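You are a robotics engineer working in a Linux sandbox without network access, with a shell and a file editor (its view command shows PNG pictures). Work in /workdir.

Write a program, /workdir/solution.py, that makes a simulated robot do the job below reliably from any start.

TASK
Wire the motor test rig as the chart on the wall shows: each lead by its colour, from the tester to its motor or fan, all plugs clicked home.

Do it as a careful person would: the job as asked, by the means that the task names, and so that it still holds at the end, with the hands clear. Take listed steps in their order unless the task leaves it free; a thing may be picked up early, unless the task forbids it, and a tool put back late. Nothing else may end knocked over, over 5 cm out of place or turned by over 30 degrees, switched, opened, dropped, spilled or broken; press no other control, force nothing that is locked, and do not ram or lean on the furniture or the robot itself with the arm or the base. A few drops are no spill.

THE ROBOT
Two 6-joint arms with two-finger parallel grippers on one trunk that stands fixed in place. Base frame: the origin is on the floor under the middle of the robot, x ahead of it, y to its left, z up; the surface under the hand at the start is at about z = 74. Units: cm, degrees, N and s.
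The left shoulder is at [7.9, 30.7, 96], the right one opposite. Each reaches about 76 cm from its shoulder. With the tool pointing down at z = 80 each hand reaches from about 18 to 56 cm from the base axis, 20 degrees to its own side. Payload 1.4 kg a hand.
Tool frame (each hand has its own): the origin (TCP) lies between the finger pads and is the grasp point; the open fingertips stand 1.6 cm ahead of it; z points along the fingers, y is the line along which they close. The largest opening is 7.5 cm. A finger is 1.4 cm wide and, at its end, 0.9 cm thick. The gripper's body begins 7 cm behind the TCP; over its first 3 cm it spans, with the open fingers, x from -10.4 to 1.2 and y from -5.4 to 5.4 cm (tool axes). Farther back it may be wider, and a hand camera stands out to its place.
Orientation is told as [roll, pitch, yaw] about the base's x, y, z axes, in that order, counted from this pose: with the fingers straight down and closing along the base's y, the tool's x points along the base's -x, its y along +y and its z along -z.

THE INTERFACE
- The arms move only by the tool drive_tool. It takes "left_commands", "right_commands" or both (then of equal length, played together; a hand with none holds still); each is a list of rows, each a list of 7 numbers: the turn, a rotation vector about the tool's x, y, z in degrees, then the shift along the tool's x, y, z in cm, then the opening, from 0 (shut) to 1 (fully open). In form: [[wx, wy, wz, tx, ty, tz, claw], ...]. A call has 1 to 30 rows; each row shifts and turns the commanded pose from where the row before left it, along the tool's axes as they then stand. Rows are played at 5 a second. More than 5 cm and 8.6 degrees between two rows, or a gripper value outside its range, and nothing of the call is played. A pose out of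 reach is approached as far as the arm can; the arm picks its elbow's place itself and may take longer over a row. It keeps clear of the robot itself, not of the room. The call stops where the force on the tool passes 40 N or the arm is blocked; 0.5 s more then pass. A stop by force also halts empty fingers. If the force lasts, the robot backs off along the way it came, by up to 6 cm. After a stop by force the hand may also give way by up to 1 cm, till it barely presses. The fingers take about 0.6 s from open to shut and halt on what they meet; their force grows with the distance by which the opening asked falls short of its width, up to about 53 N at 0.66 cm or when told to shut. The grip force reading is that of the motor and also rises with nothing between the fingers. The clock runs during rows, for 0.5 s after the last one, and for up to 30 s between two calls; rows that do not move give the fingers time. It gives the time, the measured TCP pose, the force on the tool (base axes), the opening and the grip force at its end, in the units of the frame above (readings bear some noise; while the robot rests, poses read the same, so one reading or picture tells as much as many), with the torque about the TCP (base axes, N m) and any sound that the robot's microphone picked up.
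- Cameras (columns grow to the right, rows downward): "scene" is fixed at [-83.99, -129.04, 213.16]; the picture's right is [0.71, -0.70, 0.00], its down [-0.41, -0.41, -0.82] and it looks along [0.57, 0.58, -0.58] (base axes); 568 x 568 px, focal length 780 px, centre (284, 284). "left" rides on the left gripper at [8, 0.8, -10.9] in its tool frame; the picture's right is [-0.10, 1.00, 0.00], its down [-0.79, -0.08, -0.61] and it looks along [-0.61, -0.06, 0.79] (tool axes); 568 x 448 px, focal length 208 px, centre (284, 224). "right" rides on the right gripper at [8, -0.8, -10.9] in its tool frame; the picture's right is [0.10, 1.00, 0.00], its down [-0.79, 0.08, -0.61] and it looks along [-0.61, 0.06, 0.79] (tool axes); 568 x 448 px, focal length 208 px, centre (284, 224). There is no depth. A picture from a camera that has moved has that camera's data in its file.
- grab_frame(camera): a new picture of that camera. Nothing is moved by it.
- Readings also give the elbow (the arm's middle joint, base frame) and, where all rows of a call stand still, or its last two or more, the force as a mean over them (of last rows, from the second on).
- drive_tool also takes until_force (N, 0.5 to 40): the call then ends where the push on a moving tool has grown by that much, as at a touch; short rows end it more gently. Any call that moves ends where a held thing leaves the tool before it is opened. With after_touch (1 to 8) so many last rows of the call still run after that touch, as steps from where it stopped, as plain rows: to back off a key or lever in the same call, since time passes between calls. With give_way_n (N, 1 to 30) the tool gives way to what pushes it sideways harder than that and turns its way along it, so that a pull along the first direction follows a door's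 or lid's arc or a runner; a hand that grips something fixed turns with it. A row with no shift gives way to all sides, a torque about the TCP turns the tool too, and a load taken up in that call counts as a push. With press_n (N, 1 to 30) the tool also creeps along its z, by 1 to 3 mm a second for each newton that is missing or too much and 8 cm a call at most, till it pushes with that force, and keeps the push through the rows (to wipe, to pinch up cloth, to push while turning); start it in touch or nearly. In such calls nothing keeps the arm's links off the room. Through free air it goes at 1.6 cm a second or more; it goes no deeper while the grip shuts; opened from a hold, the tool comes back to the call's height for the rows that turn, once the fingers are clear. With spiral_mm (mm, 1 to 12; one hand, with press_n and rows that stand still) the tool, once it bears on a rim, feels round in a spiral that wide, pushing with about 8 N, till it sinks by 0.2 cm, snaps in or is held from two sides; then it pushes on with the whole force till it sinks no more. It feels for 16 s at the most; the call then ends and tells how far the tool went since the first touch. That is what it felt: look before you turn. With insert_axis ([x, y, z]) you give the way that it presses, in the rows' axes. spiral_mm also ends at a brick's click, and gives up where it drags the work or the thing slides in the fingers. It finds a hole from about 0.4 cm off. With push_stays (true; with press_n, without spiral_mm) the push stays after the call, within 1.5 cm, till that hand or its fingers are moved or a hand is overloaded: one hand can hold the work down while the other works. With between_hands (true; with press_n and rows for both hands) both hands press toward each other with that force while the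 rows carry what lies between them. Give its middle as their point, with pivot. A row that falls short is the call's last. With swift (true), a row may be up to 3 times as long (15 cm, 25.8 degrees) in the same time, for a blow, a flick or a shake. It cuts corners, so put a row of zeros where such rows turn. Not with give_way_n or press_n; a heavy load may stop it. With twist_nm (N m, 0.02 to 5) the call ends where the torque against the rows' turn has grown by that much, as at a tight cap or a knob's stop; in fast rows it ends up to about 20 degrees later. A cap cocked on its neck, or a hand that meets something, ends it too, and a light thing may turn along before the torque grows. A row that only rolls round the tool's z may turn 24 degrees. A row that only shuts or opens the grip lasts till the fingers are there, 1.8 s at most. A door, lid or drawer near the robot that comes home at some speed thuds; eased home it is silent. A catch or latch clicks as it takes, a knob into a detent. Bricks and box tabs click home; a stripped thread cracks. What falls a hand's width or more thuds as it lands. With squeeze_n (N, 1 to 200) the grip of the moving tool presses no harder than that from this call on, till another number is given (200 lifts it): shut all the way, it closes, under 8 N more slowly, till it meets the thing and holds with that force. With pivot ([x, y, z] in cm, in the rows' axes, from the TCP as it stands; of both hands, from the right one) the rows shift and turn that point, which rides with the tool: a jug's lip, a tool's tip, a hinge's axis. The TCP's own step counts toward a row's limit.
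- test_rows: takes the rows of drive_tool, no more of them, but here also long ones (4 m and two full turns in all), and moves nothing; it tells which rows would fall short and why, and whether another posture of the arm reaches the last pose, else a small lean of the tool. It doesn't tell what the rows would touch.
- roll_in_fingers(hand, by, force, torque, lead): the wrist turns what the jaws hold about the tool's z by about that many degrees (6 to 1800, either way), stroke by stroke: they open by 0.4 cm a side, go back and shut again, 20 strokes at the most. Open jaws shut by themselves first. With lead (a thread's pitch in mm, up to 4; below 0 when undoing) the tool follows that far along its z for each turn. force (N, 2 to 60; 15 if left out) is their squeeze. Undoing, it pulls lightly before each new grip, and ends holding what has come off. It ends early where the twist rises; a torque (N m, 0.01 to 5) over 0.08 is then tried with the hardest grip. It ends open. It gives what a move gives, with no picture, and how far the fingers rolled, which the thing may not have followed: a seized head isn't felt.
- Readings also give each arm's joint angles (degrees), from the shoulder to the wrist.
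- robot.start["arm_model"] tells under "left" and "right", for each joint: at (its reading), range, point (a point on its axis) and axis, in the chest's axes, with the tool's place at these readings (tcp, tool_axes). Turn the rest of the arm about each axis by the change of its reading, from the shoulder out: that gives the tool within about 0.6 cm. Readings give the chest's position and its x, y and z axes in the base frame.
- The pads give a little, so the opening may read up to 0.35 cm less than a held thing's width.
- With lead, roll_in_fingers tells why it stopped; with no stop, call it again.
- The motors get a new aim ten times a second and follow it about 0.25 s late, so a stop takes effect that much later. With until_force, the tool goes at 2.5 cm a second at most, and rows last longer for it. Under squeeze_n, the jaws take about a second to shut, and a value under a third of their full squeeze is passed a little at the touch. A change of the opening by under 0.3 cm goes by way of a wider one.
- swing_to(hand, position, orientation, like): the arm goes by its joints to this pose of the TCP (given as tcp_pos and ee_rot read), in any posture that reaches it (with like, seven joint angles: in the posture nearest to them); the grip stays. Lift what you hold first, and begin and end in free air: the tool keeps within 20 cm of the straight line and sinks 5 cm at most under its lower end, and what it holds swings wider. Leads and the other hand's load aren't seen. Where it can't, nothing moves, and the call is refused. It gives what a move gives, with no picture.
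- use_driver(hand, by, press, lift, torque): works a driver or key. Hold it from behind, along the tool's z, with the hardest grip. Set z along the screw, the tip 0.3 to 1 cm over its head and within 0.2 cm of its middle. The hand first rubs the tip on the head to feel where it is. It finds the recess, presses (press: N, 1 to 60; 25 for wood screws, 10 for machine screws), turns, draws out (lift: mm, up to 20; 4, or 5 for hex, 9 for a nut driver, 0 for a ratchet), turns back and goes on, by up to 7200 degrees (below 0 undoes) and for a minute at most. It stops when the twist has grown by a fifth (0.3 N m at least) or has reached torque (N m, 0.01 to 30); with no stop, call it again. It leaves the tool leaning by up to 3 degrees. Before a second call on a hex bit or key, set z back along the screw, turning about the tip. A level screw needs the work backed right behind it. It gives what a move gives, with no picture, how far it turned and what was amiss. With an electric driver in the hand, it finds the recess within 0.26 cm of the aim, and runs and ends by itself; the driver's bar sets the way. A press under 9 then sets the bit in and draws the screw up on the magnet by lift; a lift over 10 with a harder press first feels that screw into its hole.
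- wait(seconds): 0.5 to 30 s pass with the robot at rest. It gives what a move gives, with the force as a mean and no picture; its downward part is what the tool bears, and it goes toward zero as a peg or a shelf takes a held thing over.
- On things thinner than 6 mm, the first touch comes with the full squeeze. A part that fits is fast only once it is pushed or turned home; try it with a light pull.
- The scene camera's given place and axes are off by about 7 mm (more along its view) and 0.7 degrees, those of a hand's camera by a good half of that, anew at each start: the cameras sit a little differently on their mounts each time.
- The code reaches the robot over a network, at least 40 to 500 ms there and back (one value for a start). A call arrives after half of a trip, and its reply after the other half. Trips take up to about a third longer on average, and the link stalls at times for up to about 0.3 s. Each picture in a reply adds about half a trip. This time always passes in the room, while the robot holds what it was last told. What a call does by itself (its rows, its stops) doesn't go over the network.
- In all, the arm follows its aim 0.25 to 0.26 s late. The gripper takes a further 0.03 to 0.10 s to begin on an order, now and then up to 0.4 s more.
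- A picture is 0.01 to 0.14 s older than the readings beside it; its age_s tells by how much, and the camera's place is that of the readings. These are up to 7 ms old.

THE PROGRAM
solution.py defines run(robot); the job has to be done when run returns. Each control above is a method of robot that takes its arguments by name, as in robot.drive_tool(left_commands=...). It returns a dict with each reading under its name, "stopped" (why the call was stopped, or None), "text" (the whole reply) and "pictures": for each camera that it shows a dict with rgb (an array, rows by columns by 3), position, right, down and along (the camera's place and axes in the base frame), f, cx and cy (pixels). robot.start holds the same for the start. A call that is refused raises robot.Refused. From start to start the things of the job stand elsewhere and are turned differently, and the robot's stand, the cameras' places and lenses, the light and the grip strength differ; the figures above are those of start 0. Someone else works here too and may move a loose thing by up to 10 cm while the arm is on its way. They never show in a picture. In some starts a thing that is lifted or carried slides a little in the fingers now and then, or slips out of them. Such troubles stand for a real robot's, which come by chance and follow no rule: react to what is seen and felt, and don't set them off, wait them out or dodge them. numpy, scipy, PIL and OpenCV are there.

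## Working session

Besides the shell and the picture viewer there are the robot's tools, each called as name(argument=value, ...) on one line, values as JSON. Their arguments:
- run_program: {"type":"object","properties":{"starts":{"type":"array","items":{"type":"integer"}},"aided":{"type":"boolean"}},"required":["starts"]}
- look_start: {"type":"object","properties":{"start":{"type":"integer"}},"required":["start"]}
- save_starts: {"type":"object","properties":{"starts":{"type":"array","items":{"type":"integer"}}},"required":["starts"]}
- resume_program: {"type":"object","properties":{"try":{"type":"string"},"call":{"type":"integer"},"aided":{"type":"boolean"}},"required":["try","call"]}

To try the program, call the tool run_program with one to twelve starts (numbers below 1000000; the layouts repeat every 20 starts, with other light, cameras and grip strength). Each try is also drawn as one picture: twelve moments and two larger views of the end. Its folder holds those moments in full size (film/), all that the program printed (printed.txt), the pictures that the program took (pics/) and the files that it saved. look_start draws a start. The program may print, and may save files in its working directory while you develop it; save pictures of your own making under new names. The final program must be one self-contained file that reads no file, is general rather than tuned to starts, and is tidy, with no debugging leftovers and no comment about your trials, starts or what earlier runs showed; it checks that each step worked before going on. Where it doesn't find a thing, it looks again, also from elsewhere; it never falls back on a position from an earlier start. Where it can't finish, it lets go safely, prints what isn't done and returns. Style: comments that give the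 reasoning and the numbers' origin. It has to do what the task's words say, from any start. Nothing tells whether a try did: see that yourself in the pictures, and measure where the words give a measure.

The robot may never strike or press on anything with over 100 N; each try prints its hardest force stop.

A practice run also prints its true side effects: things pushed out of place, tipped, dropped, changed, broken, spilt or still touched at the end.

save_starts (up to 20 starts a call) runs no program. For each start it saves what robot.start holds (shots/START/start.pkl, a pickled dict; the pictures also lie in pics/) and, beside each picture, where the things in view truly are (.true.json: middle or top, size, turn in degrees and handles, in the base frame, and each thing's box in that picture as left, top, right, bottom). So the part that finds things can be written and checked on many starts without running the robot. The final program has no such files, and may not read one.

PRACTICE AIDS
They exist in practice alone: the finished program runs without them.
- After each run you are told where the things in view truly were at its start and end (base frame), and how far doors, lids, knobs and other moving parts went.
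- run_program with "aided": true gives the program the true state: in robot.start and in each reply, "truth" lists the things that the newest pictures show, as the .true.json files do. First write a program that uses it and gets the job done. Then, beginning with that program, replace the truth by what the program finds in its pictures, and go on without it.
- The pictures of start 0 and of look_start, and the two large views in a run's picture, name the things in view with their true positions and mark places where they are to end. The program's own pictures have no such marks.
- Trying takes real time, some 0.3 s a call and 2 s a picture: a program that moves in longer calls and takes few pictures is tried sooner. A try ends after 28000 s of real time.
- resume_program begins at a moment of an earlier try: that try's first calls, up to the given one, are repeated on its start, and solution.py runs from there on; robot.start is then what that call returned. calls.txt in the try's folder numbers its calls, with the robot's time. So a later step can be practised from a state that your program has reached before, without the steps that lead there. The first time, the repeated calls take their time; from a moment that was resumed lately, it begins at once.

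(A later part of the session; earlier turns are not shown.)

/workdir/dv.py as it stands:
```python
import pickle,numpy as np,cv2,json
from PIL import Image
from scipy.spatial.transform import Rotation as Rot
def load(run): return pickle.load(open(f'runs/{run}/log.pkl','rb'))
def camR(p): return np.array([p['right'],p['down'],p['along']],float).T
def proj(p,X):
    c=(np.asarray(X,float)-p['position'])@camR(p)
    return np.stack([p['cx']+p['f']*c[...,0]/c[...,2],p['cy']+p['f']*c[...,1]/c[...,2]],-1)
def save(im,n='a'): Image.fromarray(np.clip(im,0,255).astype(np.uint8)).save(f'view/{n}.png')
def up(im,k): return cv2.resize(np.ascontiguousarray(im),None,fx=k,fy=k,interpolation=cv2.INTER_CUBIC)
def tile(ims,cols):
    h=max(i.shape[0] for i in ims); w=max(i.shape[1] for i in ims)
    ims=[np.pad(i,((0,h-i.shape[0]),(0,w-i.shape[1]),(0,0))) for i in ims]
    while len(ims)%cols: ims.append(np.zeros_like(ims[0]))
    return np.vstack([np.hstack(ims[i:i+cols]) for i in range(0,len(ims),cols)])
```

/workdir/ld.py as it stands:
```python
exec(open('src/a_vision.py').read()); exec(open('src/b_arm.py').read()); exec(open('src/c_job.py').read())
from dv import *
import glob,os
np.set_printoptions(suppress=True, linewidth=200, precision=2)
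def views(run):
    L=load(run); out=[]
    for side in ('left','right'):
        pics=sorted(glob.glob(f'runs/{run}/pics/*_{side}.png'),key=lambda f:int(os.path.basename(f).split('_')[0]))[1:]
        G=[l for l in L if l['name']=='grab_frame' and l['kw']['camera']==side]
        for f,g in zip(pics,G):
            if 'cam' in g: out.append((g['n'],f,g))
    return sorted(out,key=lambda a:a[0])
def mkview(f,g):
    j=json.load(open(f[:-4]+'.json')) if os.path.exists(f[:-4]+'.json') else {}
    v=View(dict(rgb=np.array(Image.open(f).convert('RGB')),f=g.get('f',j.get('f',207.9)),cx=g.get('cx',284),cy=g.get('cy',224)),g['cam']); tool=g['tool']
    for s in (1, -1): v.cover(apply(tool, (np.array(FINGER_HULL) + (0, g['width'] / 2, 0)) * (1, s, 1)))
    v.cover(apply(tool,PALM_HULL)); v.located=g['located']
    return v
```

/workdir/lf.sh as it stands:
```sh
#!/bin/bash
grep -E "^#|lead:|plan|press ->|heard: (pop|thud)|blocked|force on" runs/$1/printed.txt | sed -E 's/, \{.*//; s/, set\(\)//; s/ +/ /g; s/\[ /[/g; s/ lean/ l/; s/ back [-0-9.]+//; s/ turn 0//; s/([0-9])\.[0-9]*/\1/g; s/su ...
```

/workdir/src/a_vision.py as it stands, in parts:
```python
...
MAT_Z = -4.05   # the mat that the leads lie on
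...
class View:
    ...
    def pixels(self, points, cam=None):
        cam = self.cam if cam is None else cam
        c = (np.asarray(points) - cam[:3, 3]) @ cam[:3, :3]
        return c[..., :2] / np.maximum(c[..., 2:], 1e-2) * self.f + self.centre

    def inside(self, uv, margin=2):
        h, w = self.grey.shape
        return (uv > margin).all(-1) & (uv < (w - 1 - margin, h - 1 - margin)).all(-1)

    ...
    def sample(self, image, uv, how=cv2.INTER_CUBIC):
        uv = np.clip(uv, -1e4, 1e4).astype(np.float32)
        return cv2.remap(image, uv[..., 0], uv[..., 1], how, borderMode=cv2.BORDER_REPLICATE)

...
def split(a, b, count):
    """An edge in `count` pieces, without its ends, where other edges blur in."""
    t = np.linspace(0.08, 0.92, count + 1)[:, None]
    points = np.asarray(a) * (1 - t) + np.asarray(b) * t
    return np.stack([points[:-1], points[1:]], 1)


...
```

```bash
cd /workdir && for s in 4 10; do echo == $s; ./lf.sh 015_start$s | sed -E 's/shift <(.)[a-z]* /s \1 /; s/plug_in <(.)[a-z]* /P \1 /; s/ -[34] ?\] \[/ | /' | tr '\n' ' ' | sed 's/PLAN/\nPLAN/g; s/  */ /g' | head -34; done
```

```text
== 4
 
PLAN (('blue', -39) #16 s r blue [-12 -22 | -2 -0 3 ] l 20> -41 #35 s r blue [-12 -19 | -5 -0 54] l 20> -36 
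PLAN (('white', -28) #60 s r white [-7 -0 | 0 -2 -27] l 20> -30 #78 s r white [-9 -4 | -1 -0 45] l 20> -25 
PLAN (('yellow', -3) #102 s l yellow [-7 8 | 1 -0 -30] l 20> -5 #121 s l yellow [-7 9 | -1 -0 22] l 20> -0 
PLAN (('green', None) #146 P l green [-4 24 | -1 -1 10] l 50> ('tester', 'Y') OK #170 P l green [-8 23 | -1 0 53] l 50> ('load', 'Y') OK 
PLAN (('red', None) #203 P r red [-5 -11 | -1 -0 19] l 50> ('tester', 'X') OK #229 P l red [-5 -11 | 0 -1 -42] l 50> ('load', 'X') no OK 
PLAN (('yellow', None) #274 P r yellow [-9 -4 | 1 -1 -6] l 50> ('load', 'E') OK #298 P r yellow [-7 -2 | -1 -0 49] l 50> ('tester', 'E') OK 
PLAN (('white', None) #325 s r white [-8 -29 | 2 0 -0] l 20> -29 #342 P r white [-9 -26 | -1 -1 36] l 50> ('tester', 'FAN') OK #366 s r white [-15 -20 | 1 3 -89] l 0> -27 #389 P r white [-9 -20 | 0 4 -51] l 50> ('load', 'FAN') !! the fingers didn't close on the plug alone 
PLAN (('white', None) #411 P r white [-8 -21 | 1 7 -47] l 50> ('load', 'FAN') { #425 heard: pop, thud} !! the plug slipped out #427 inspect 
PLAN (('white', None) #440 s r white [-16 -12 | -1 0 159] l 20 turn 180> -20 !! the fingers didn't close on the plug alone 
PLAN (('yellow', None) #454 tug <right yellow [-12 -16 | 0 0 58] l 30> [-3 -5 -0 ] { #460 heard: pop} #462 inspect 
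PLAN (('white', None)) #473 s r white [-25 -12 -2 ] [106 -1 136] l -18 turn 180> -20 #503 s r white [-10 -23 -2] [1 5 -165] l 20 turn 180> -27 !! the fingers didn't close on the plug alone 
PLAN (('white', None) #519 s r white [-10 -23 -2] [2 4 -165] l 40 turn 180> -27 !! the fingers didn't close on the plug alone 
PLAN (('yellow', -28) #533 s r yellow [-5 -18 | -1 -1 68] l 20> -30 #552 s r yellow [-6 -8 | 1 -1 33] l 20> -25 { #562 heard: pop} #566 inspect 
PLAN (('blue', None) #583 P r blue [-8 -36 | -0 -1 -11] l 50> ('load', 'Z') OK #607 P r blue [-8 -38 | 1 0 -46] l 50> ('tester', 'Z') OK 
PLAN (('white', -39) #634 s r white [-9 -26 | -0 0 55] l 20> -41 !! the fingers didn't close on the plug alone 
PLAN (('yellow', -35) #650 s r yellow [-12 -29 | -2 6 28] l 20> -37 #667 s r yellow [-7 -24 | 2 -1 10] l 40> -32 
PLAN (('yellow', None) #686 s r yellow [-8 -30 | -1 -1 -18 ] l 20> -22 #705 P r yellow [-8 -22 | -0 -0 8] l 50> ('load', 'E') OK #731 P r yellow [-10 -37 | -1 -1 14] l 50> ('tester', 'E') !! the fingers didn't close on the plug alone 
PLAN (('yellow', None) #745 tug <right yellow [-16 -36 | 0 0 -8] l -10> [-6 1 0 ] #757 P r yellow [-10 -36 | -2 -1 -3] l 50> ('tester', 'E') OK 
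PLAN (('white', None) #792 s l white [-8 2 | 1 3 163] l 20 turn 180> 2 #824 P r white [-10 -7 | -3 1 20] l 50> ('tester', 'FAN') !! the plug isn't as it was 
PLAN (('white', None) #833 s r white [-11 3 | -6 2 116] l 20> 3 #855 s l white [-13 3 -2 ] [-57 0 33] l 20> 3 #882 tug <left white [-11 -1 | 0 0 -87] l 30> [0 -6 -0 ] #896 P r white [-15 -1 | -1 1 52] l 50> ('tester', 'FAN') !! the fingers didn't close on the plug alone 
PLAN (('white', None) #919 s l white [-15 -2 | 95 2 52] l 20> -2 #938 s l white [-16 -0 | 77 -2 52] l 20> -0 #967 tug <left white [-10 1 | 0 0 -79] l 30> [1 -6 -0 ] !! the cable isn't where it was 
PLAN (('white', None) #982 s r white [-9 3 | 88 -2 -4] l 20> -4 
PLAN (None #1003 inspect == 10
 
PLAN (('green', 29) #17 s l green [-7 23 | 0 -0 -8 ] l 20> 31 #34 s l green [-8 19 | 1 -3 -21] l 20> 26 
PLAN (('blue', -35) #56 s r blue [-6 -22 | -1 -0 -13] l 40> -37 #77 s r blue [-9 -25 | -2 -1 19] l 20> -32 
PLAN (('white', -22) #100 s r white [-4 -5 | -1 -2 19] l 40> -24 #129 s r white [-11 -3 | -2 -1 57] l 20> -19 
PLAN (('yellow', 0) #157 tug <left yellow [-13 14 | 0 0 -11] l -10> [-4 1 0 ] 
PLAN (('yellow', 0) #177 s r yellow [-8 8 | 2 -1 -6] l 20> -2 #197 s l yellow [-10 14 | 3 -1 41] l 20> 2 
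PLAN (('red', None) #225 s r red [-18 -24 | 2 2 -165] l -18 turn 180> -16 !! the fingers rest on something 
PLAN (('red', None) #249 s r red [-18 -24 | 2 4 -164] l -18 turn 180> -16 !! the fingers rest on something 
PLAN (('red', None) #273 tug <right red [-12 -22 | 0 0 14] l 30> [6 1 0 ] { #277 stopped in row 2 (right hand): the force on the tool passed its limit at 40 N} #285 s r red [-19 -26 | 4 1 -161] l -18 turn 180> -26 #305 P r red [-10 -27 | -3 0 59] l 50> ('tester', 'X') { #328 stopped in row 9 (right hand): the force on the tool passed its limit at 40 N} no no no no !! the plug didn't click home 
PLAN (('white', -22)) #389 tug <right white [-5 -26 | 0 0 -50] l 30> [-4 5 0 ] { #392 stopped in row 3 (right hand): the force on the tool passed its limit at 54 N} { #393 stopped in row 3 (right hand): the force on the tool passed its limit at 46 N} !! the fingers didn't close on the cable alone 
PLAN (('white', -22) #408 tug <right white [-7 -24 | 0 0 -51] l 30> [-4 5 0 ] 
PLAN (('white', -22) #426 tug <left white [-13 -11 | 0 0 -88] l 30> [0 -7 -0 ] 
PLAN (('white', -22)) #444 s r white [-5 -32 | 88 -2 -31] l 40> -24 !! the fingers didn't close on the plug alone 
PLAN (('red', None) #463 P l red [-8 7 | 1 -2 5] l 50> ('tester', 'X') OK #489 P l red [-14 -7 | 1 -1 -64] l 50> ('load', 'X') OK 
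PLAN (('white', None)) #521 s r white [-4 -33 | 89 -0 -36] l 20> -27 !! the fingers didn't close on the plug alone 
PLAN (('white', None)) #541 s r white [-11 -10 -2] [89 -2 64] l 20> -7 !! the fingers didn't close on the plug alone 
PLAN (('white', None)) #561 P r white [-3 -34 | 1 -3 -39] l 50> ('load', 'FAN') !! the plug isn't as it was 
PLAN (('green', 38)) #573 s l green [-8 31 | -0 -1 10] l 20> 40 #590 s l green [-9 27 | -0 -1 -30] l 20> 35 
PLAN (('green', 29)) #617 s l green [-8 35 | -0 -1 4 ] l 20> 26 #634 s l green [-8 38 | 2 -2 24] l 20> 31 
PLAN (('white', None)) #662 s r white [-11 -10 -2] [88 -3 62] l 0> -7 #682 s r white [-7 -8 -2 ] [89 -4 61] l 20> -7 #699 s r white [-8 -27 -2] [93 -1 -46 ] l 40> -27 #716 s r white [-9 -7 -2] [89 -3 42] l 20> -7 !! the fingers didn't close on the plug alone 
PLAN (('green', 38)) #735 s l green [-8 32 | -0 -1 -6] l 20> 40 #752 s l green [-8 28 | -1 -1 -27] l 20> 35 
PLAN (('blue', -39)) #780 s r blue [-8 -37 | -1 -1 -7 ] l 20> -41 #797 tug <right blue [-10 -41 | 0 0 6] l -10> [-6 -0 -0 ] !! the fingers didn't close on the cable alone 
PLAN (('blue', -39) #815 s r blue [-7 -33 | -1 -1 12] l 20> -36 
PLAN (('green', 29)) #839 s l green [-7 34 | 1 -2 7] l 20> 26 #856 s l green [-7 39 | 2 -2 24] l 20> 31 
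PLAN (('white', -28)) #884 s r white [-9 -7 -2] [87 -2 43] l 40> -25 
PLAN (('yellow', -3)) #910 s l yellow [-8 -2 | 3 -1 -9] l 20> -5 #927 s l yellow [-8 2 | 0 -0 13 ] l 20> -0 
PLAN (('green', None) #952 P l green [-8 27 | 1 -1 -19 ] l 50> ('load', 'Y') OK #976 P l green [-6 30 | -2 -1 39] l 50> ('tester', 'Y') OK 
PLAN (('white', -28) #1008 s r white [-8 -22 | -1 -3 34] l 20> -25 !! the fingers didn't close on the plug alone 
PLAN (('yellow', 0) #1024 s r yellow [-8 -0 | 2 -2 -4] l 20> 2 #1041 s r yellow [-8 -5 | 1 -0 -16] l 20> -2 
PLAN (('yellow', -3) #1062 s r yellow [-8 -2 | 3 -2 3] l 20> -5 #1081 s r yellow [-7 2 | 3 -2 8] l 20> -0 
PLAN (('white', -28)) #1102 s r white [-8 -22 | -1 -2 34] l 40> -25 
PLAN (('yellow', None) #1127 P r yellow [-7 -5 | 3 -2 -3] l 50> ('load', 'E') OK #1151 P r yellow [-7 -4 | -1 -1 39] l 50> ('tester', 'E') OK 
PLAN (('blue', None)) #1177 P r blue [-8 -36 | -1 -1 -2] l 50> ('load', 'Z') OK #1205 P r blue [-7 -39 | 2 -2 -59] l 50> ('tester', 'Z') OK 
PLAN (('white', None) #1231 P r white [-8 -24 | 3 -2 10] l 50> ('tester', 'FAN') !! the fingers didn't close on the plug alone 
```

```bash
cd /workdir && for s in 0 1 4 5 6 10 13 18; do echo $s $(grep -m1 "plan ->" runs/015_start$s/printed.txt); done; python3 - <<'EOF'
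import glob
from PIL import Image
im=Image.new('RGB',(940*2,335*4))
for k,s in enumerate([0,1,4,5,6,10,13,18]):
    f=sorted(glob.glob(f'runs/015_start{s}/map_*.png'))[0]
    im.paste(Image.open(f),((k%2)*940,(k//2)*335))
im.save('view/a.png')
EOF
```

```text
0 #12 plan -> (('blue', -35), {('blue', 'red'), ('red', 'white')})
1 #14 plan -> (('blue', -35), {('yellow', 'green'), ('blue', 'red')})
4 #14 plan -> (('blue', -39), {('green', 'yellow'), ('blue', 'red')})
5 #14 plan -> (('blue', -35), {('green', 'yellow')})
6 #14 plan -> (('blue', -35), {('green', 'yellow'), ('red', 'white')})
10 #16 plan -> (('green', 29), {('red', 'white')})
13 #17 plan -> (('blue', -35), {('blue', 'red')})
18 #16 plan -> (('blue', -35), {('red', 'white'), ('red', 'yellow'), ('blue', 'red')})
```

View /workdir/view/a.png

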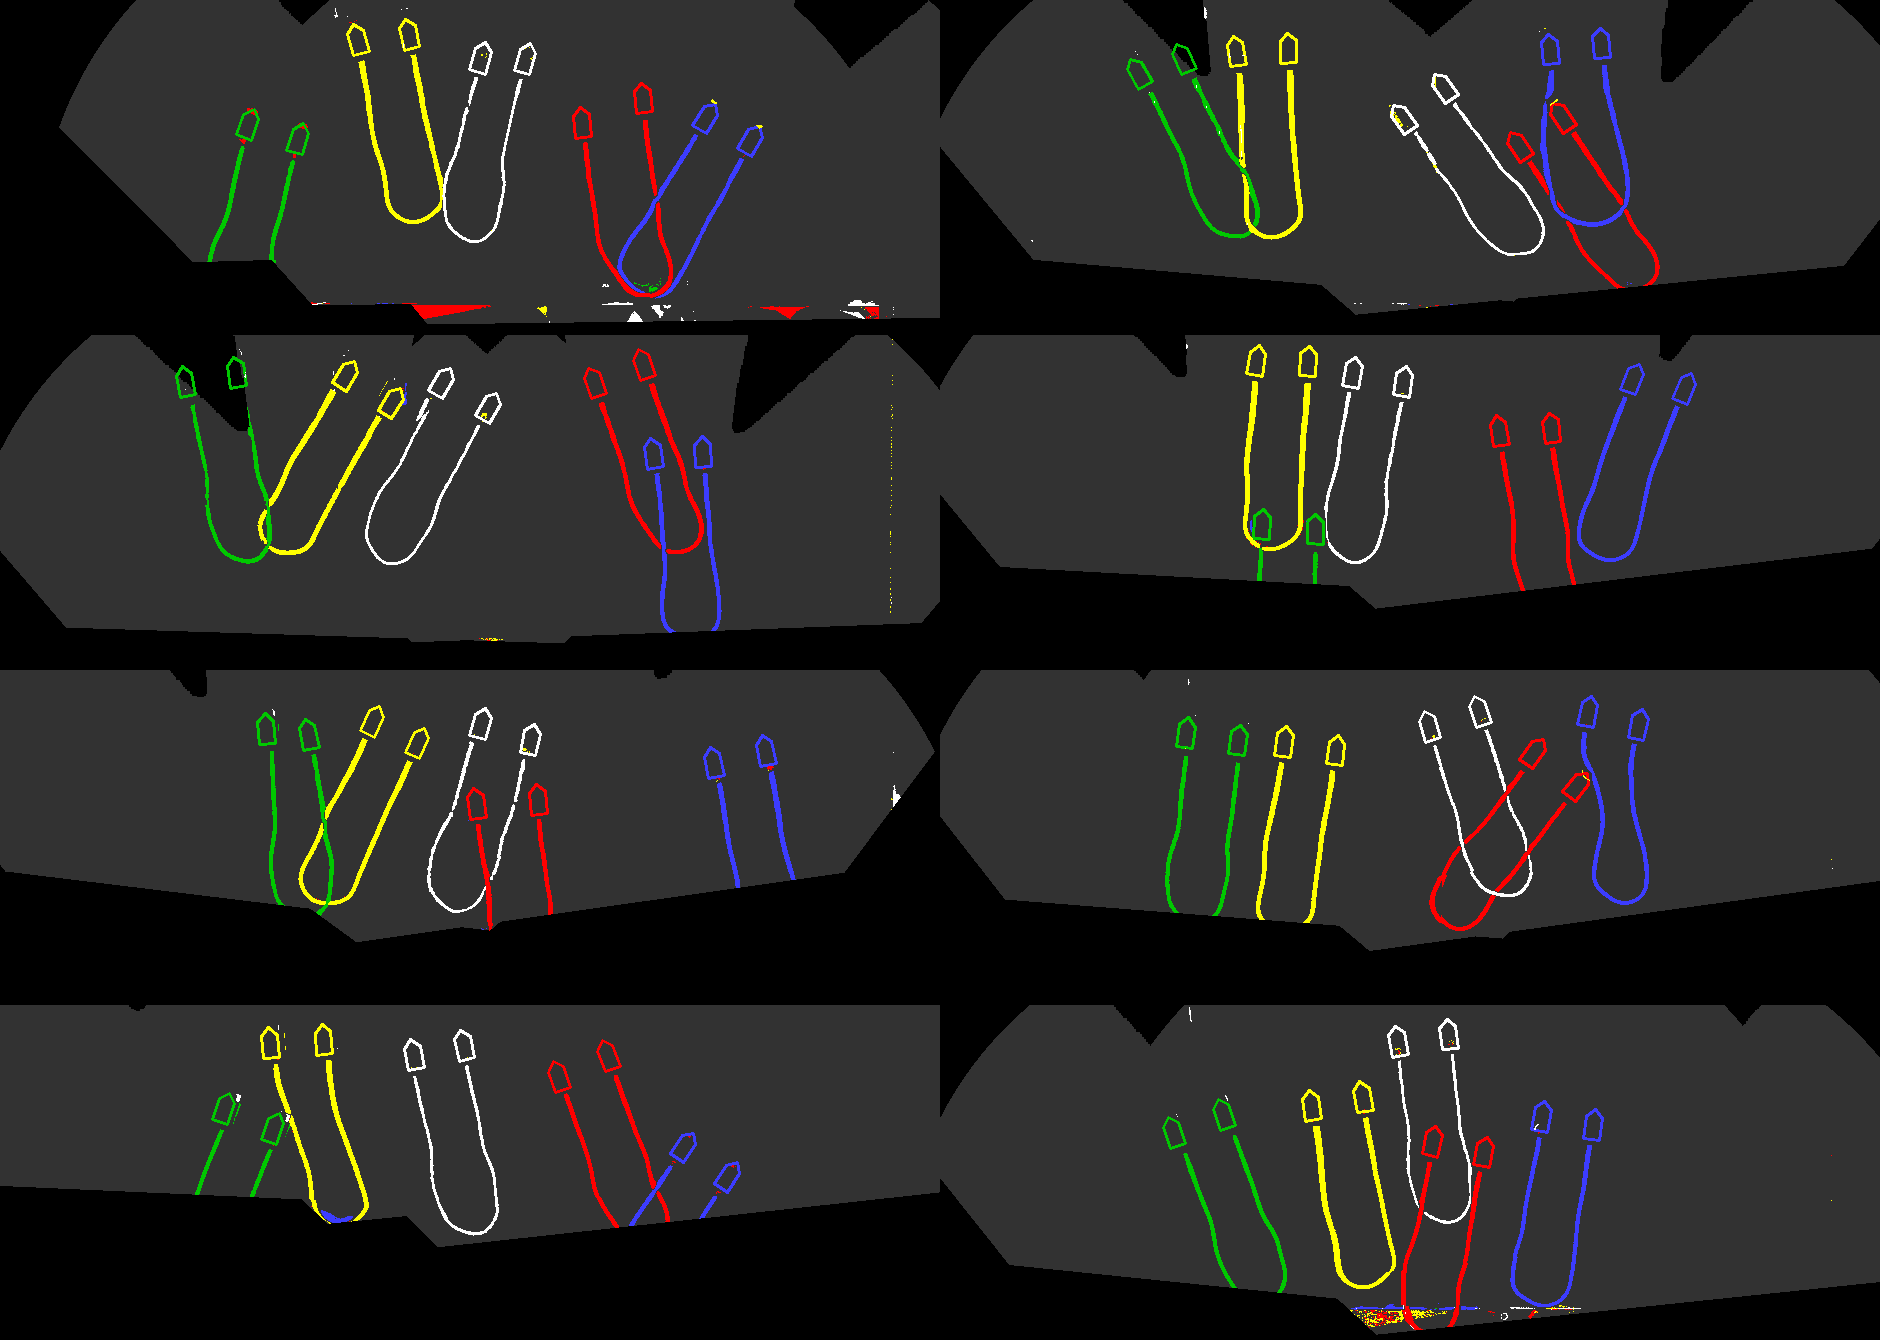

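```bash
cd /workdir && awk '/^#280 /,/^#304 /' runs/015_start13/printed.txt | cut -c1-330 | sed -E 's/ +/ /g' | head -14; awk '/#350 plan/,/#362 plan/' runs/015_start13/printed.txt | cut -c1-200| sed -E 's/ +/ /g' | head -8; awk '/^#256 /,/#278 plan/' runs/015_start13/printed.txt | cut -c1-200| sed -E 's/ +/ /g' | head -12; grep -h TEST runs/015_start*/printed.txt | sed -E 's/.*TEST//; s/[0-9.]+/N/g' | cut -c1-100 | sort | uniq -c | sort -rn | head; python3 - <<'EOF'
import pickle
L=pickle.load(open('runs/015_start13/log.pkl','rb'))
for l in L[279:291]:
    r=l['r']; print(l['n'],l['name'],r.get('right_tcp_pos'),r.get('right_ee_rot'),r.get('right_wrist_force'),r.get('right_joint angles'))
st=pickle.load(open('shots/13/start.pkl','rb')); print(st['arm_model']['right'])
EOF
```

```text
#280 t467 shift <right red [-8.04 -8. -3.11] [-1.6 -0.3 20. ] s0.49 lean 20 back -0.1 turn 0> 5.6
 #282 follow red [-8.06 -8.09 -3.24] [-0.9 0.1 19.5] s0.59 share 0.96 rel [0.02 0. 7.76] TRUE [33.1, -16.8, 74.6] yaw 20 tilt 90
 #282 follow red [-8.11 -8.11 -3.18] [-0.7 0.4 19.5] s0.59 share 0.95 rel [0.07 0. 7.69] TRUE [33.1, -16.8, 74.6] yaw 20 tilt 90
 #284 follow red [-8.09 -8.1 -3.28] [-0.4 -0. 19.4] s0.55 share 0.94 rel [ 0.05 -0.04 3.35] TRUE [33.1, -16.8, 74.6] yaw 20 tilt 90
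 #286 follow red [-7.92 -8.01 -3.47] [ 0.3 -0.5 19.9] s0.63 share 0.95 rel [-0.15 -0.08 2.15] TRUE [33.1, -16.8, 74.6] yaw 20 tilt 90
 #288 look r NOT LOCATED tool [-8.25 -8.06 -1.68] [ -0. -18.9 20. ] corr [-0.05 0. 0.01] [ 0. 0. -0.]
 #288 follow red [-8.08 -7.93 -3.9 ] [ 0.6 -0.4 20.2] s0.63 share 0.95 rel [-0.21 -0.06 2.22] TRUE [33.1, -16.8, 74.6] yaw 20 tilt 90
 #289 stopped in row 1 (right hand): the force on the tool passed its limit at 55 N (the readings are from after the stop); the commanded pose is now the measured one
red lead: the hand didn't get down to the plug
 #302 survey -> 5 views r(-6,-13,20 s0.6) r(-8,-8,20 s0.5) g(-9,26,64 s0.5) b(-5,-39,-6 s0.5) b(-4,-33,-1 s0.5) y(-4,16,5 s0.4) y(-5,21,5 s0.4) w(-8,-5,33 s0.5) w(-7,-21,7 s0.5)
 #302 plan -> (('red', 3), {('green', 'yellow')})
#304 t503 shift <right red [-8.04 -7.99 -3.12] [-1.6 -0.4 20.1] s0.50 lean 20 back -0.1 turn 0> 5.6
 #350 plan -> (('white', -22), {('blue', 'yellow'), ('green', 'yellow')})
white lead: no plug is within reach
 #362 survey -> 5 views r(-6,-13,20 s0.6) r(-8,-8,20 s0.5) g(-9,26,64 s0.5) b(-5,-39,-5 s0.5) b(-4,-33,-1 s0.5) y(-4,16,3 s0.4) y(-5,21,5 s0.4) w(-8,-5,34 s0.6) w(-7,-21,7 s0.5)
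 #362 plan -> (('green', 29), {('green', 'yellow')})
#256 t430 shift <right white [-8.01 -5.03 -2.79] [-1.6 -0.9 34.3] s0.58 lean 20 back 0.5 turn 0> -19.4
 #258 follow white [-8.09 -5.2 -2.95] [ 0.6 1.2 34.2] s0.69 share 0.84 rel [-0.46 -0.17 7.85] TRUE [33.2, -13.8, 74.6] yaw 34 tilt 90
 #258 follow white [-8.07 -5.18 -2.98] [ 0.7 1. 34.1] s0.70 share 0.84 rel [-0.49 -0.17 7.88] TRUE [33.2, -13.8, 74.6] yaw 34 tilt 90
 #260 follow white [-8.16 -5.23 -3.02] [ 0.1 1.1 33.9] s0.66 share 0.80 rel [-0.33 -0.05 3.24] TRUE [33.2, -13.8, 74.6] yaw 34 tilt 90
 #262 follow white [-8.1 -5.19 -3.19] [-0.7 0.5 33.6] s0.64 share 0.61 rel [-0.68 -0.06 1.98] TRUE [33.2, -13.8, 74.6] yaw 34 tilt 90
 #264 look r NOT LOCATED tool [-8.63 -5.67 -1.31] [ -0.6 -19.7 34. ] corr [-0.06 -0.03 0.02] [-0. 0.1 -0.1]
 #264 follow white [-8.06 -5.23 -3.3 ] [ 0.2 0.4 33.5] s0.66 share 0.67 rel [-0.72 -0.05 1.99] TRUE [33.2, -13.8, 74.6] yaw 34 tilt 90
 #266 look r NOT LOCATED tool [-8.69 -5.75 -1.6 ] [ -0.6 -19.1 33.8] corr [-0.04 -0.02 -0.01] [-0. -0. -0.1]
 #266 follow white [-8.09 -5.27 -3.63] [ 0.2 0.5 33.2] s0.60 share 0.67 rel [-0.77 -0.07 2.04] TRUE [33.2, -13.8, 74.6] yaw 34 tilt 90
white lead: the fingers rest on something
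 #278 survey -> 5 views r(-6,-13,20 s0.6) r(-8,-8,20 s0.5) g(-8,25,61 s0.4) b(-5,-39,-6 s0.5) b(-4,-33,-3 s0.5) y(-4,16,5 s0.5) y(-5,21,5 s0.4) w(-8,-5,34 s0.6) w(-7,-21,7 s0.5)
 #278 plan -> (('red', 3), {('green', 'yellow')})
      9  right hand would fall short: row N, N, N, N, N, N (row N: joint N at its end (N is at the shoulder)
      6  right hand would fall short: row N, N (row N: joint N at its end (N is at the shoulder); short by N
      3  right hand would fall short: row N (row N: joint N at its end (N is at the shoulder); short by N cm
      2  right hand would fall short: row N, N, N, N, N, N, N, N (row N: joint N at its end (N is at the sho
      1  right hand would fall short: row N, N, N, N, N, N, N (row N: joint N at its end (N is at the should
      1  right hand would fall short: row N, N, N, N (row N: the arm would meet the robot's body; short by N
      1  right hand would fall short: row N, N, N, N (row N: joint N at its end (N is at the shoulder); shor
      1  right hand would fall short: row N, N, N (row N: the arm would meet the robot's body; short by N cm
      1  right hand would fall short: row N, N (row N: the arm can't take that pose from this posture; short
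      1  left hand would fall short: row N, N, N, N, N (row N: the arm would meet the robot's body; short by
280 test_rows None None None None
281 drive_tool [33.11, -15.91, 83.02] [-0.4, -22.2, 19.9] [0.0, -0.3, 1.0] [28.2, 7.6, 0.0, 133.2, 17.2, 93.5, 7.7]
282 grab_frame None None None None
283 drive_tool [33.11, -16.0, 78.56] [0.1, -22.4, 19.1] [-1.1, -0.8, 0.0] [28.0, 15.1, 0.0, 137.5, 5.2, 93.3, 8.2]
284 grab_frame None None None None
285 drive_tool [33.03, -15.99, 77.09] [0.3, -22.9, 19.2] [-5.1, -3.5, 16.0] [27.9, 17.8, 0.0, 139.1, 0.4, 93.1, 8.1]
286 grab_frame None None None None
287 drive_tool [32.81, -15.97, 76.68] [-0.1, -21.6, 19.6] [-5.7, -7.1, 31.2] [28.2, 19.0, 0.0, 138.4, 1.2, 93.3, 8.0]
288 grab_frame None None None None
289 drive_tool [32.97, -15.88, 77.03] [0.4, -21.8, 19.7] [-0.1, -3.3, 18.9] [28.0, 18.4, 0.0, 138.1, 1.8, 92.7, 7.7]
290 drive_tool [32.28, -15.87, 83.59] [0.1, -21.7, 19.9] [-0.1, -1.4, -2.2] [28.8, 5.7, 0.0, 133.7, 19.1, 93.2, 8.3]
291 drive_tool [31.81, -15.92, 90.65] [-0.5, -5.0, 0.1] [-2.0, -1.2, 0.5] [26.3, 11.5, 0.0, 108.1, 56.1, 92.6, 26.1]
{'at': [10.09, 5.8, 0.0, 88.72, 85.21, 89.8, 9.96], 'range': [[-148.0, 173.0], [-88.0, 118.0], [0.0, 0.0], [2.0, 175.0], [-88.0, 88.0], [2.0, 178.0], [-118.0, 118.0]], 'point': [[6.0, -30.0, -4.09], [7.97, -29.65, 0.0], [7.97, -29.65, 0.0], [10.6, -29.18, 26.26], [35.11, -24.82, 30.31], [39.03, -24.12, 22.93], [35.16, -24.8, 19.38]], 'axis': [[0.0, 0.0, 1.0], [-0.1752, 0.9845, 0.0], [0.0, 0.0, 0.0], [-0.1752, 0.9845, 0.0], [-0.1752, 0.9845, 0.0], [-0.9845, -0.1752, -0.0047], [0.004, 0.0042, -1.0]], 'slides': [False, False, False, False, False, False, False], 'tcp': [30.81, -24.76, 6.27], 'tool_axes': [[-1.0, -0.0023, -0.004], [-0.0023, 1.0, 0.0042], [0.004, 0.0042, -1.0]]}
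```

```bash
cd /workdir && ls runs/015_start13/film | head -20; grep -n "" runs/015_start13/calls.txt | sed -n 286,291p | cut -c1-150; python3 - <<'EOF'
from dv import *
ims=[]
for s in (13,10,17,9):
    im=np.array(Image.open(f'shots/{s}/pics/000_scene.png').convert('RGB')); im=(255*(im/255.)**.6).astype(np.uint8)
    p=pickle.load(open(f'shots/{s}/start.pkl','rb'))['pictures']['scene']
    im=up(im,1.5)
    for z in (82,87):
      for x in (15,20,25):
        q=proj(p,[[x,-45,z],[x,45,z]])*1.5
        cv2.line(im,tuple(q[0].astype(int)),tuple(q[1].astype(int)),(255,255*(z==82),0),1)
    ims.append(im)
save(tile(ims,2))
EOF
```

```text
00_0s.png
01_79s.png
02_169s.png
03_336s.png
04_653s.png
05_902s.png
06_1234s.png
07_1688s.png
08_2307s.png
09_2698s.png
10_3150s.png
11_3590s.png
286:286 475.7 s grab_frame
287:287 477.1 s drive_tool
288:288 477.4 s grab_frame
289:289 478.9 s drive_tool
290:290 480.3 s drive_tool
291:291 481.8 s drive_tool
```

View /workdir/view/a.png

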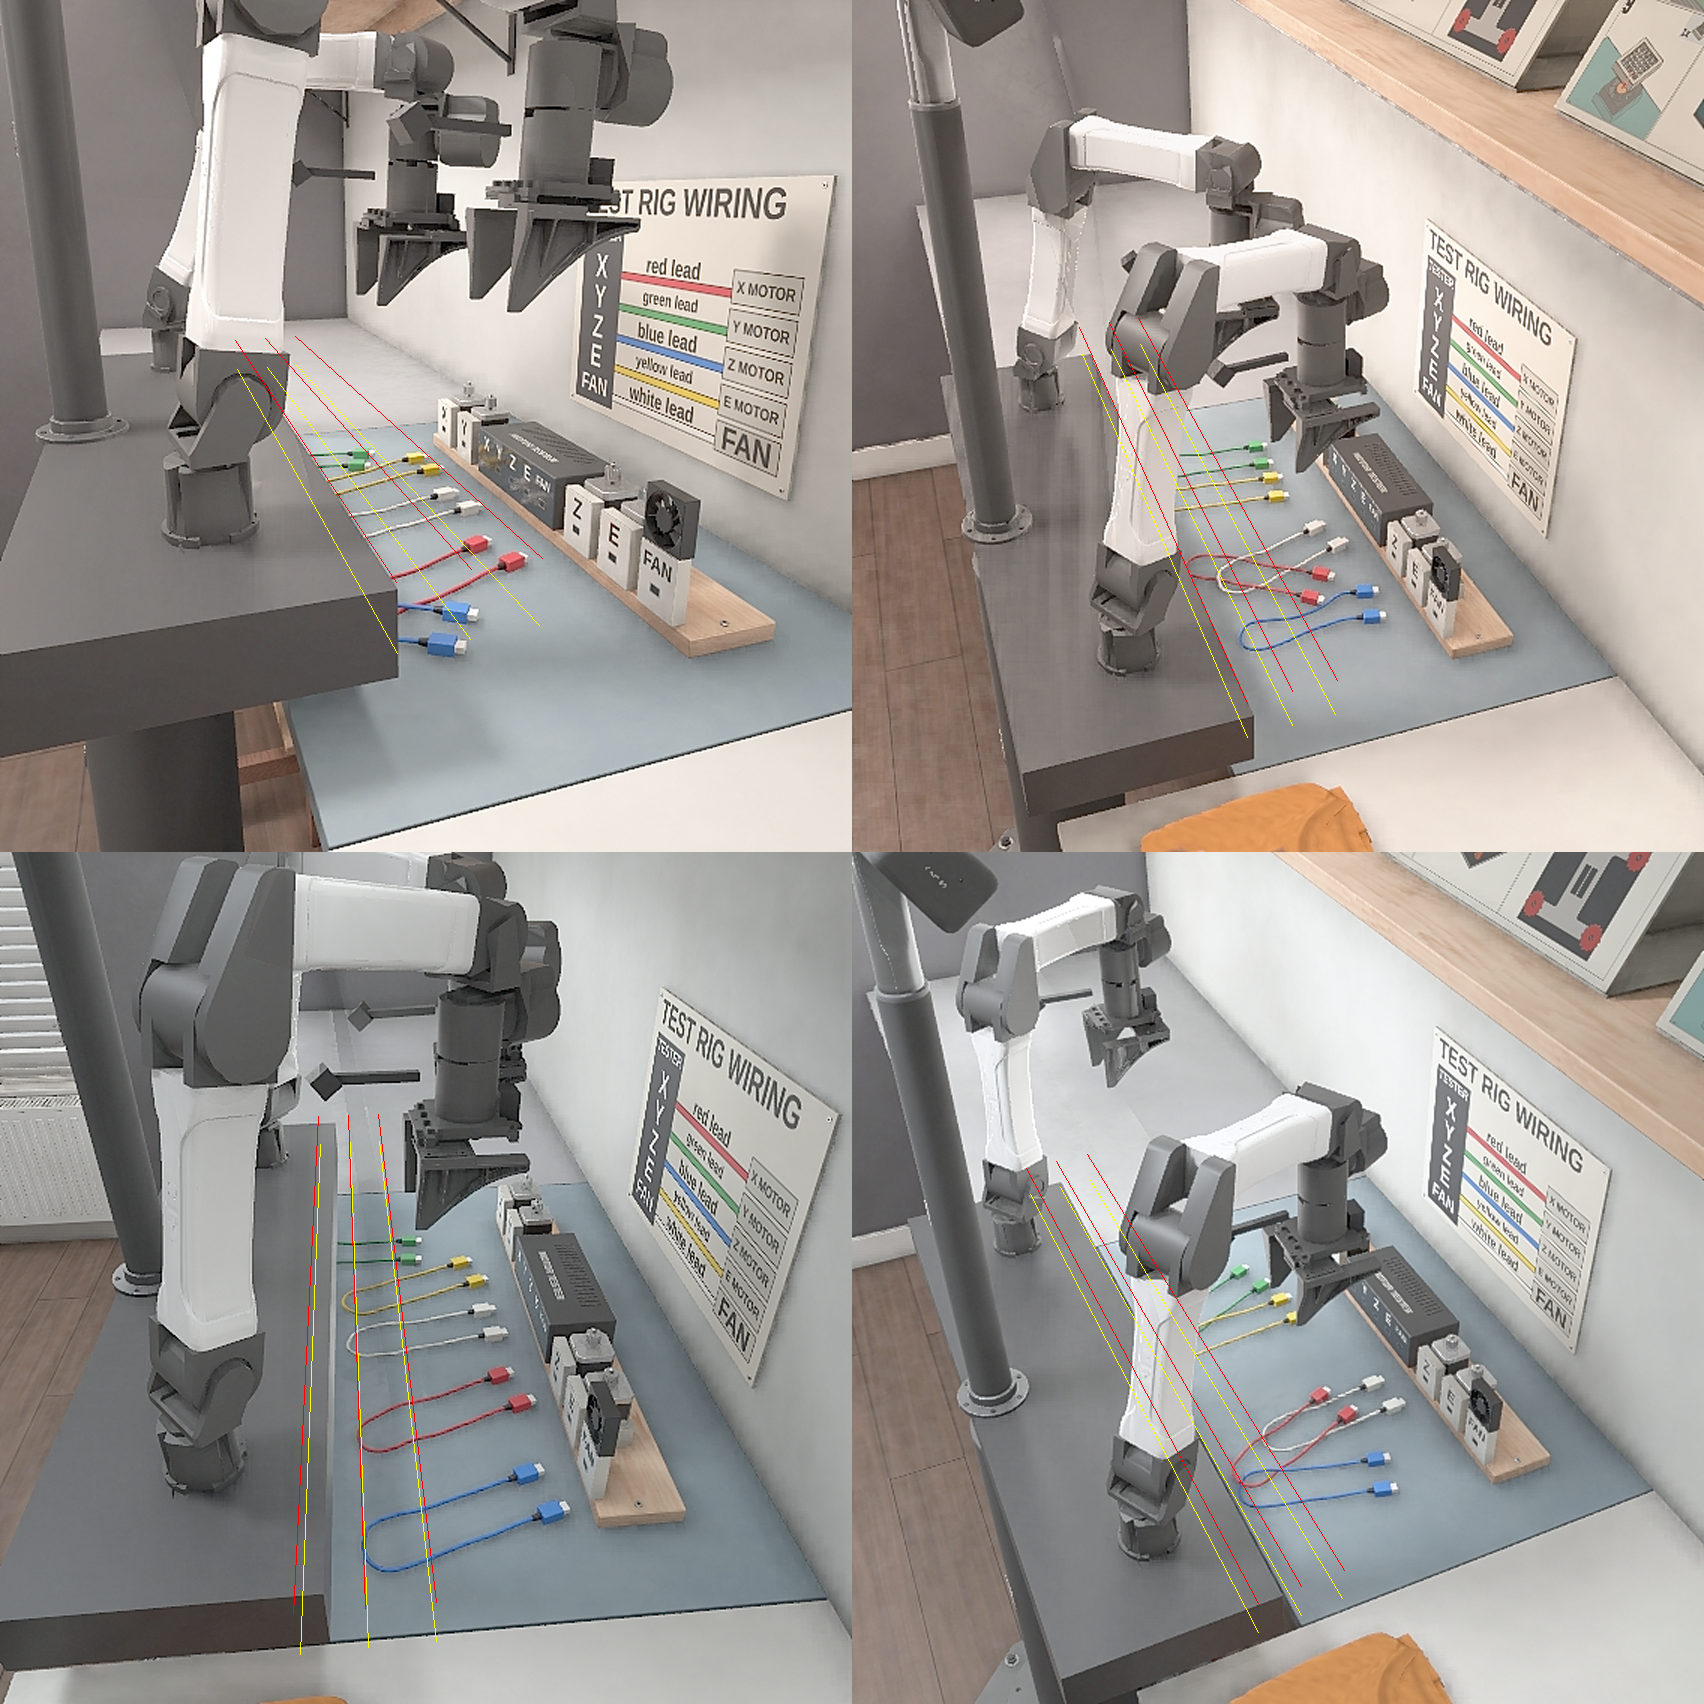

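```bash
cd /workdir && cat > mp.py <<'EOF'
import glob,sys
from PIL import Image,ImageDraw
run=sys.argv[1]; lo,hi=int(sys.argv[2]),int(sys.argv[3])
fs=sorted((int(f.split('_')[-1][:-4]),f) for f in glob.glob(f'runs/{run}/map_*.png')); fs=[(n,f) for n,f in fs if lo<=n<=hi][:21]
w,h=600,214
im=Image.new('RGB',(w*3,h*((len(fs)+2)//3)))
for k,(n,f) in enumerate(fs):
    a=Image.open(f).resize((w,h),Image.LANCZOS); d=ImageDraw.Draw(a); d.text((4,4),str(n),fill=(255,255,0))
    for y in (22.2,14.8,7.4,3.7,0,-3.7,-7.4,-14.8,-21.3,-27.9): d.line([((48-y)/94*w,0),((48-y)/94*w,6)],fill=(255,0,255),width=3)
    im.paste(a,((k%3)*w,(k//3)*h))
im.save('view/a.png')
EOF
python3 mp.py 015_start0 0 300
```

```text
(no output)
```

View /workdir/view/a.png

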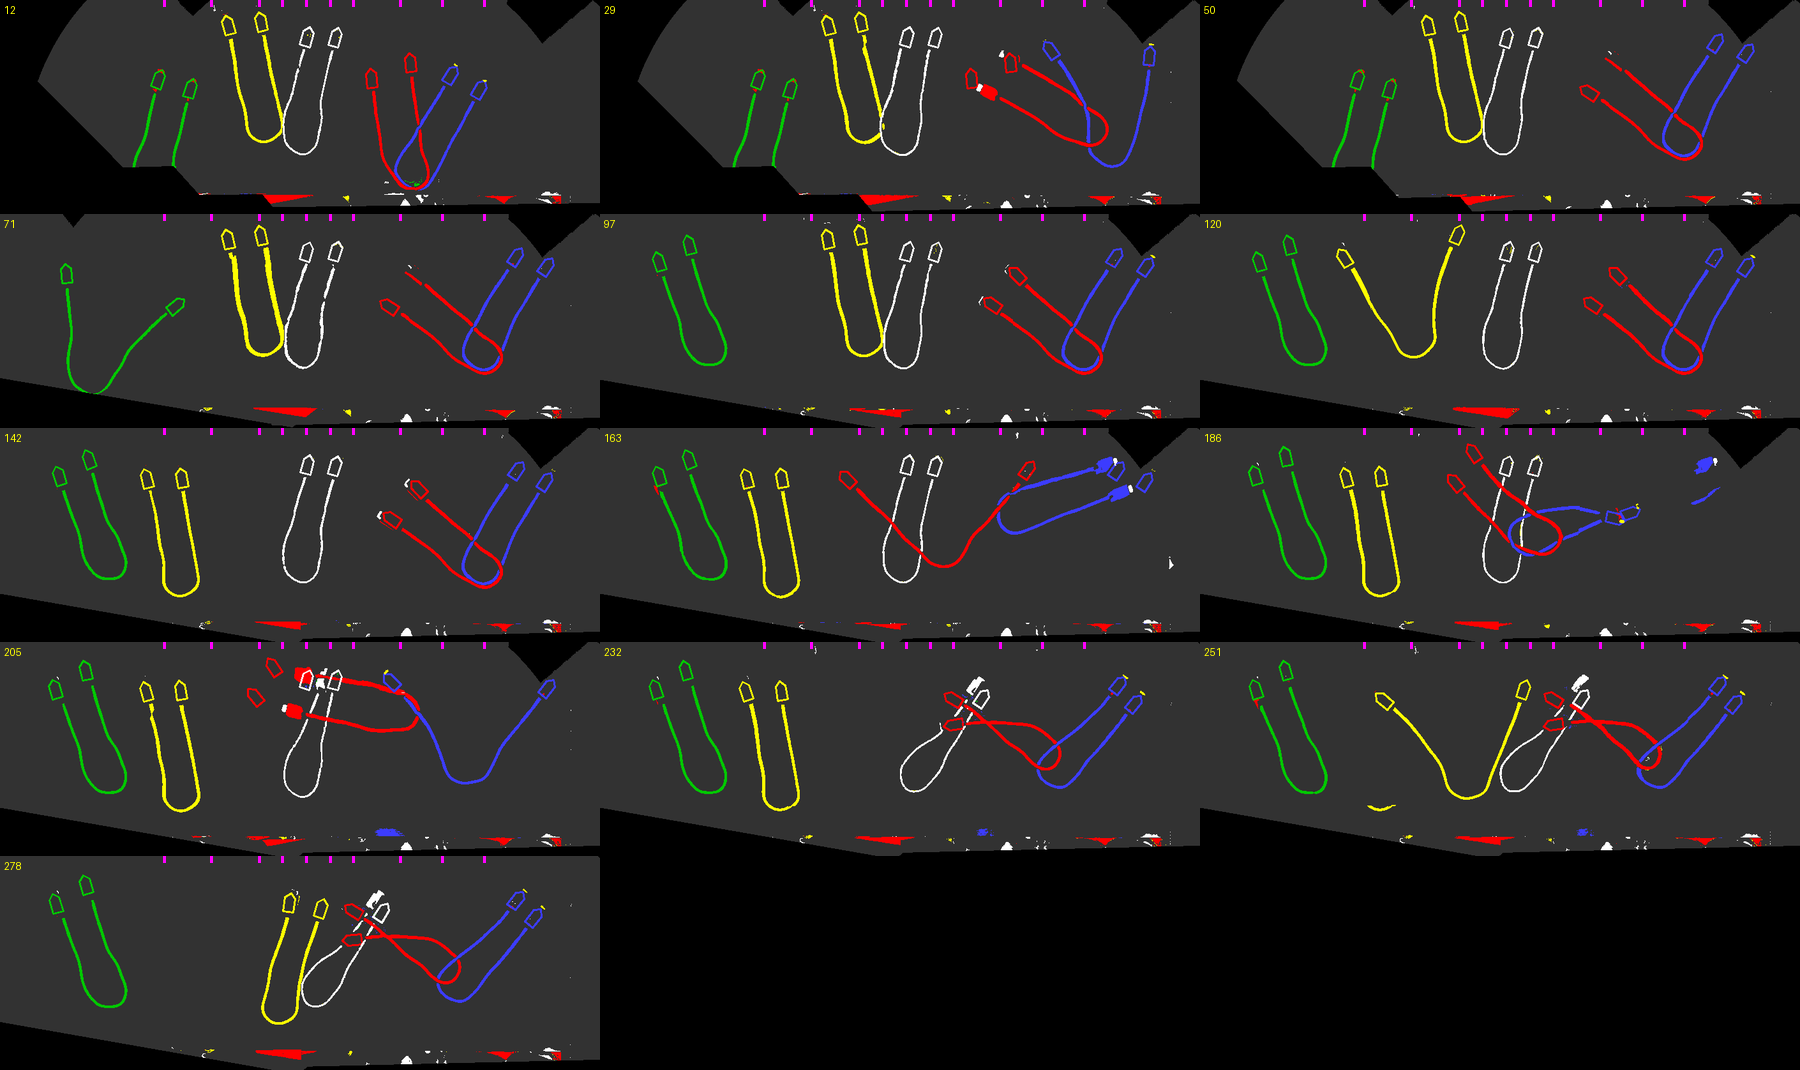

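```bash
cd /workdir && cat > top2.py <<'EOF'
# top view crops: top2.py run:n:x0,x1,y0,y1 ...
import sys
exec(open('ld.py').read())
ims=[]
for spec in sys.argv[1:]:
    run,nmax,box=spec.split(':'); x0,x1,y0,y1=map(float,box.split(','))
    V=[(n,f,g) for n,f,g in views(run) if int(nmax)-9<=n<=int(nmax)]
    X,Y=np.meshgrid(np.linspace(x1,x0,450),np.linspace(y1,y0,int(450*(y1-y0)/(x1-x0))),indexing='ij'); P=np.dstack([X,Y,0*X+MAT_Z+.3]); c=P.mean((0,1))
    vs=[mkview(f,g) for n,f,g in V]
    v=min((v for v in vs if v.inside(v.pixels(c),20)),key=lambda v:np.linalg.norm(v.eye-c))
    im=v.sample(v.rgb,v.pixels(P)); im=(255*(im/im.max())**.8).astype(np.uint8); cv2.putText(im,spec[4:],(3,14),0,.5,(255,255,0),1); ims.append(im)
save(tile(ims,4))
EOF
python3 top2.py 015_start0:12:-33,-15,-26,-8 015_start0:29:-30,-12,-38,-20 015_start0:50:-30,-12,-36,-18 015_start1:14:-27,-9,10,28 015_start1:14:-28,-10,-24,-6 015_start4:14:-27,-9,12,30 015_start6:14:-27,-9,10,28 015_start10:16:-27,-9,-14,4
```

```text
(no output)
```

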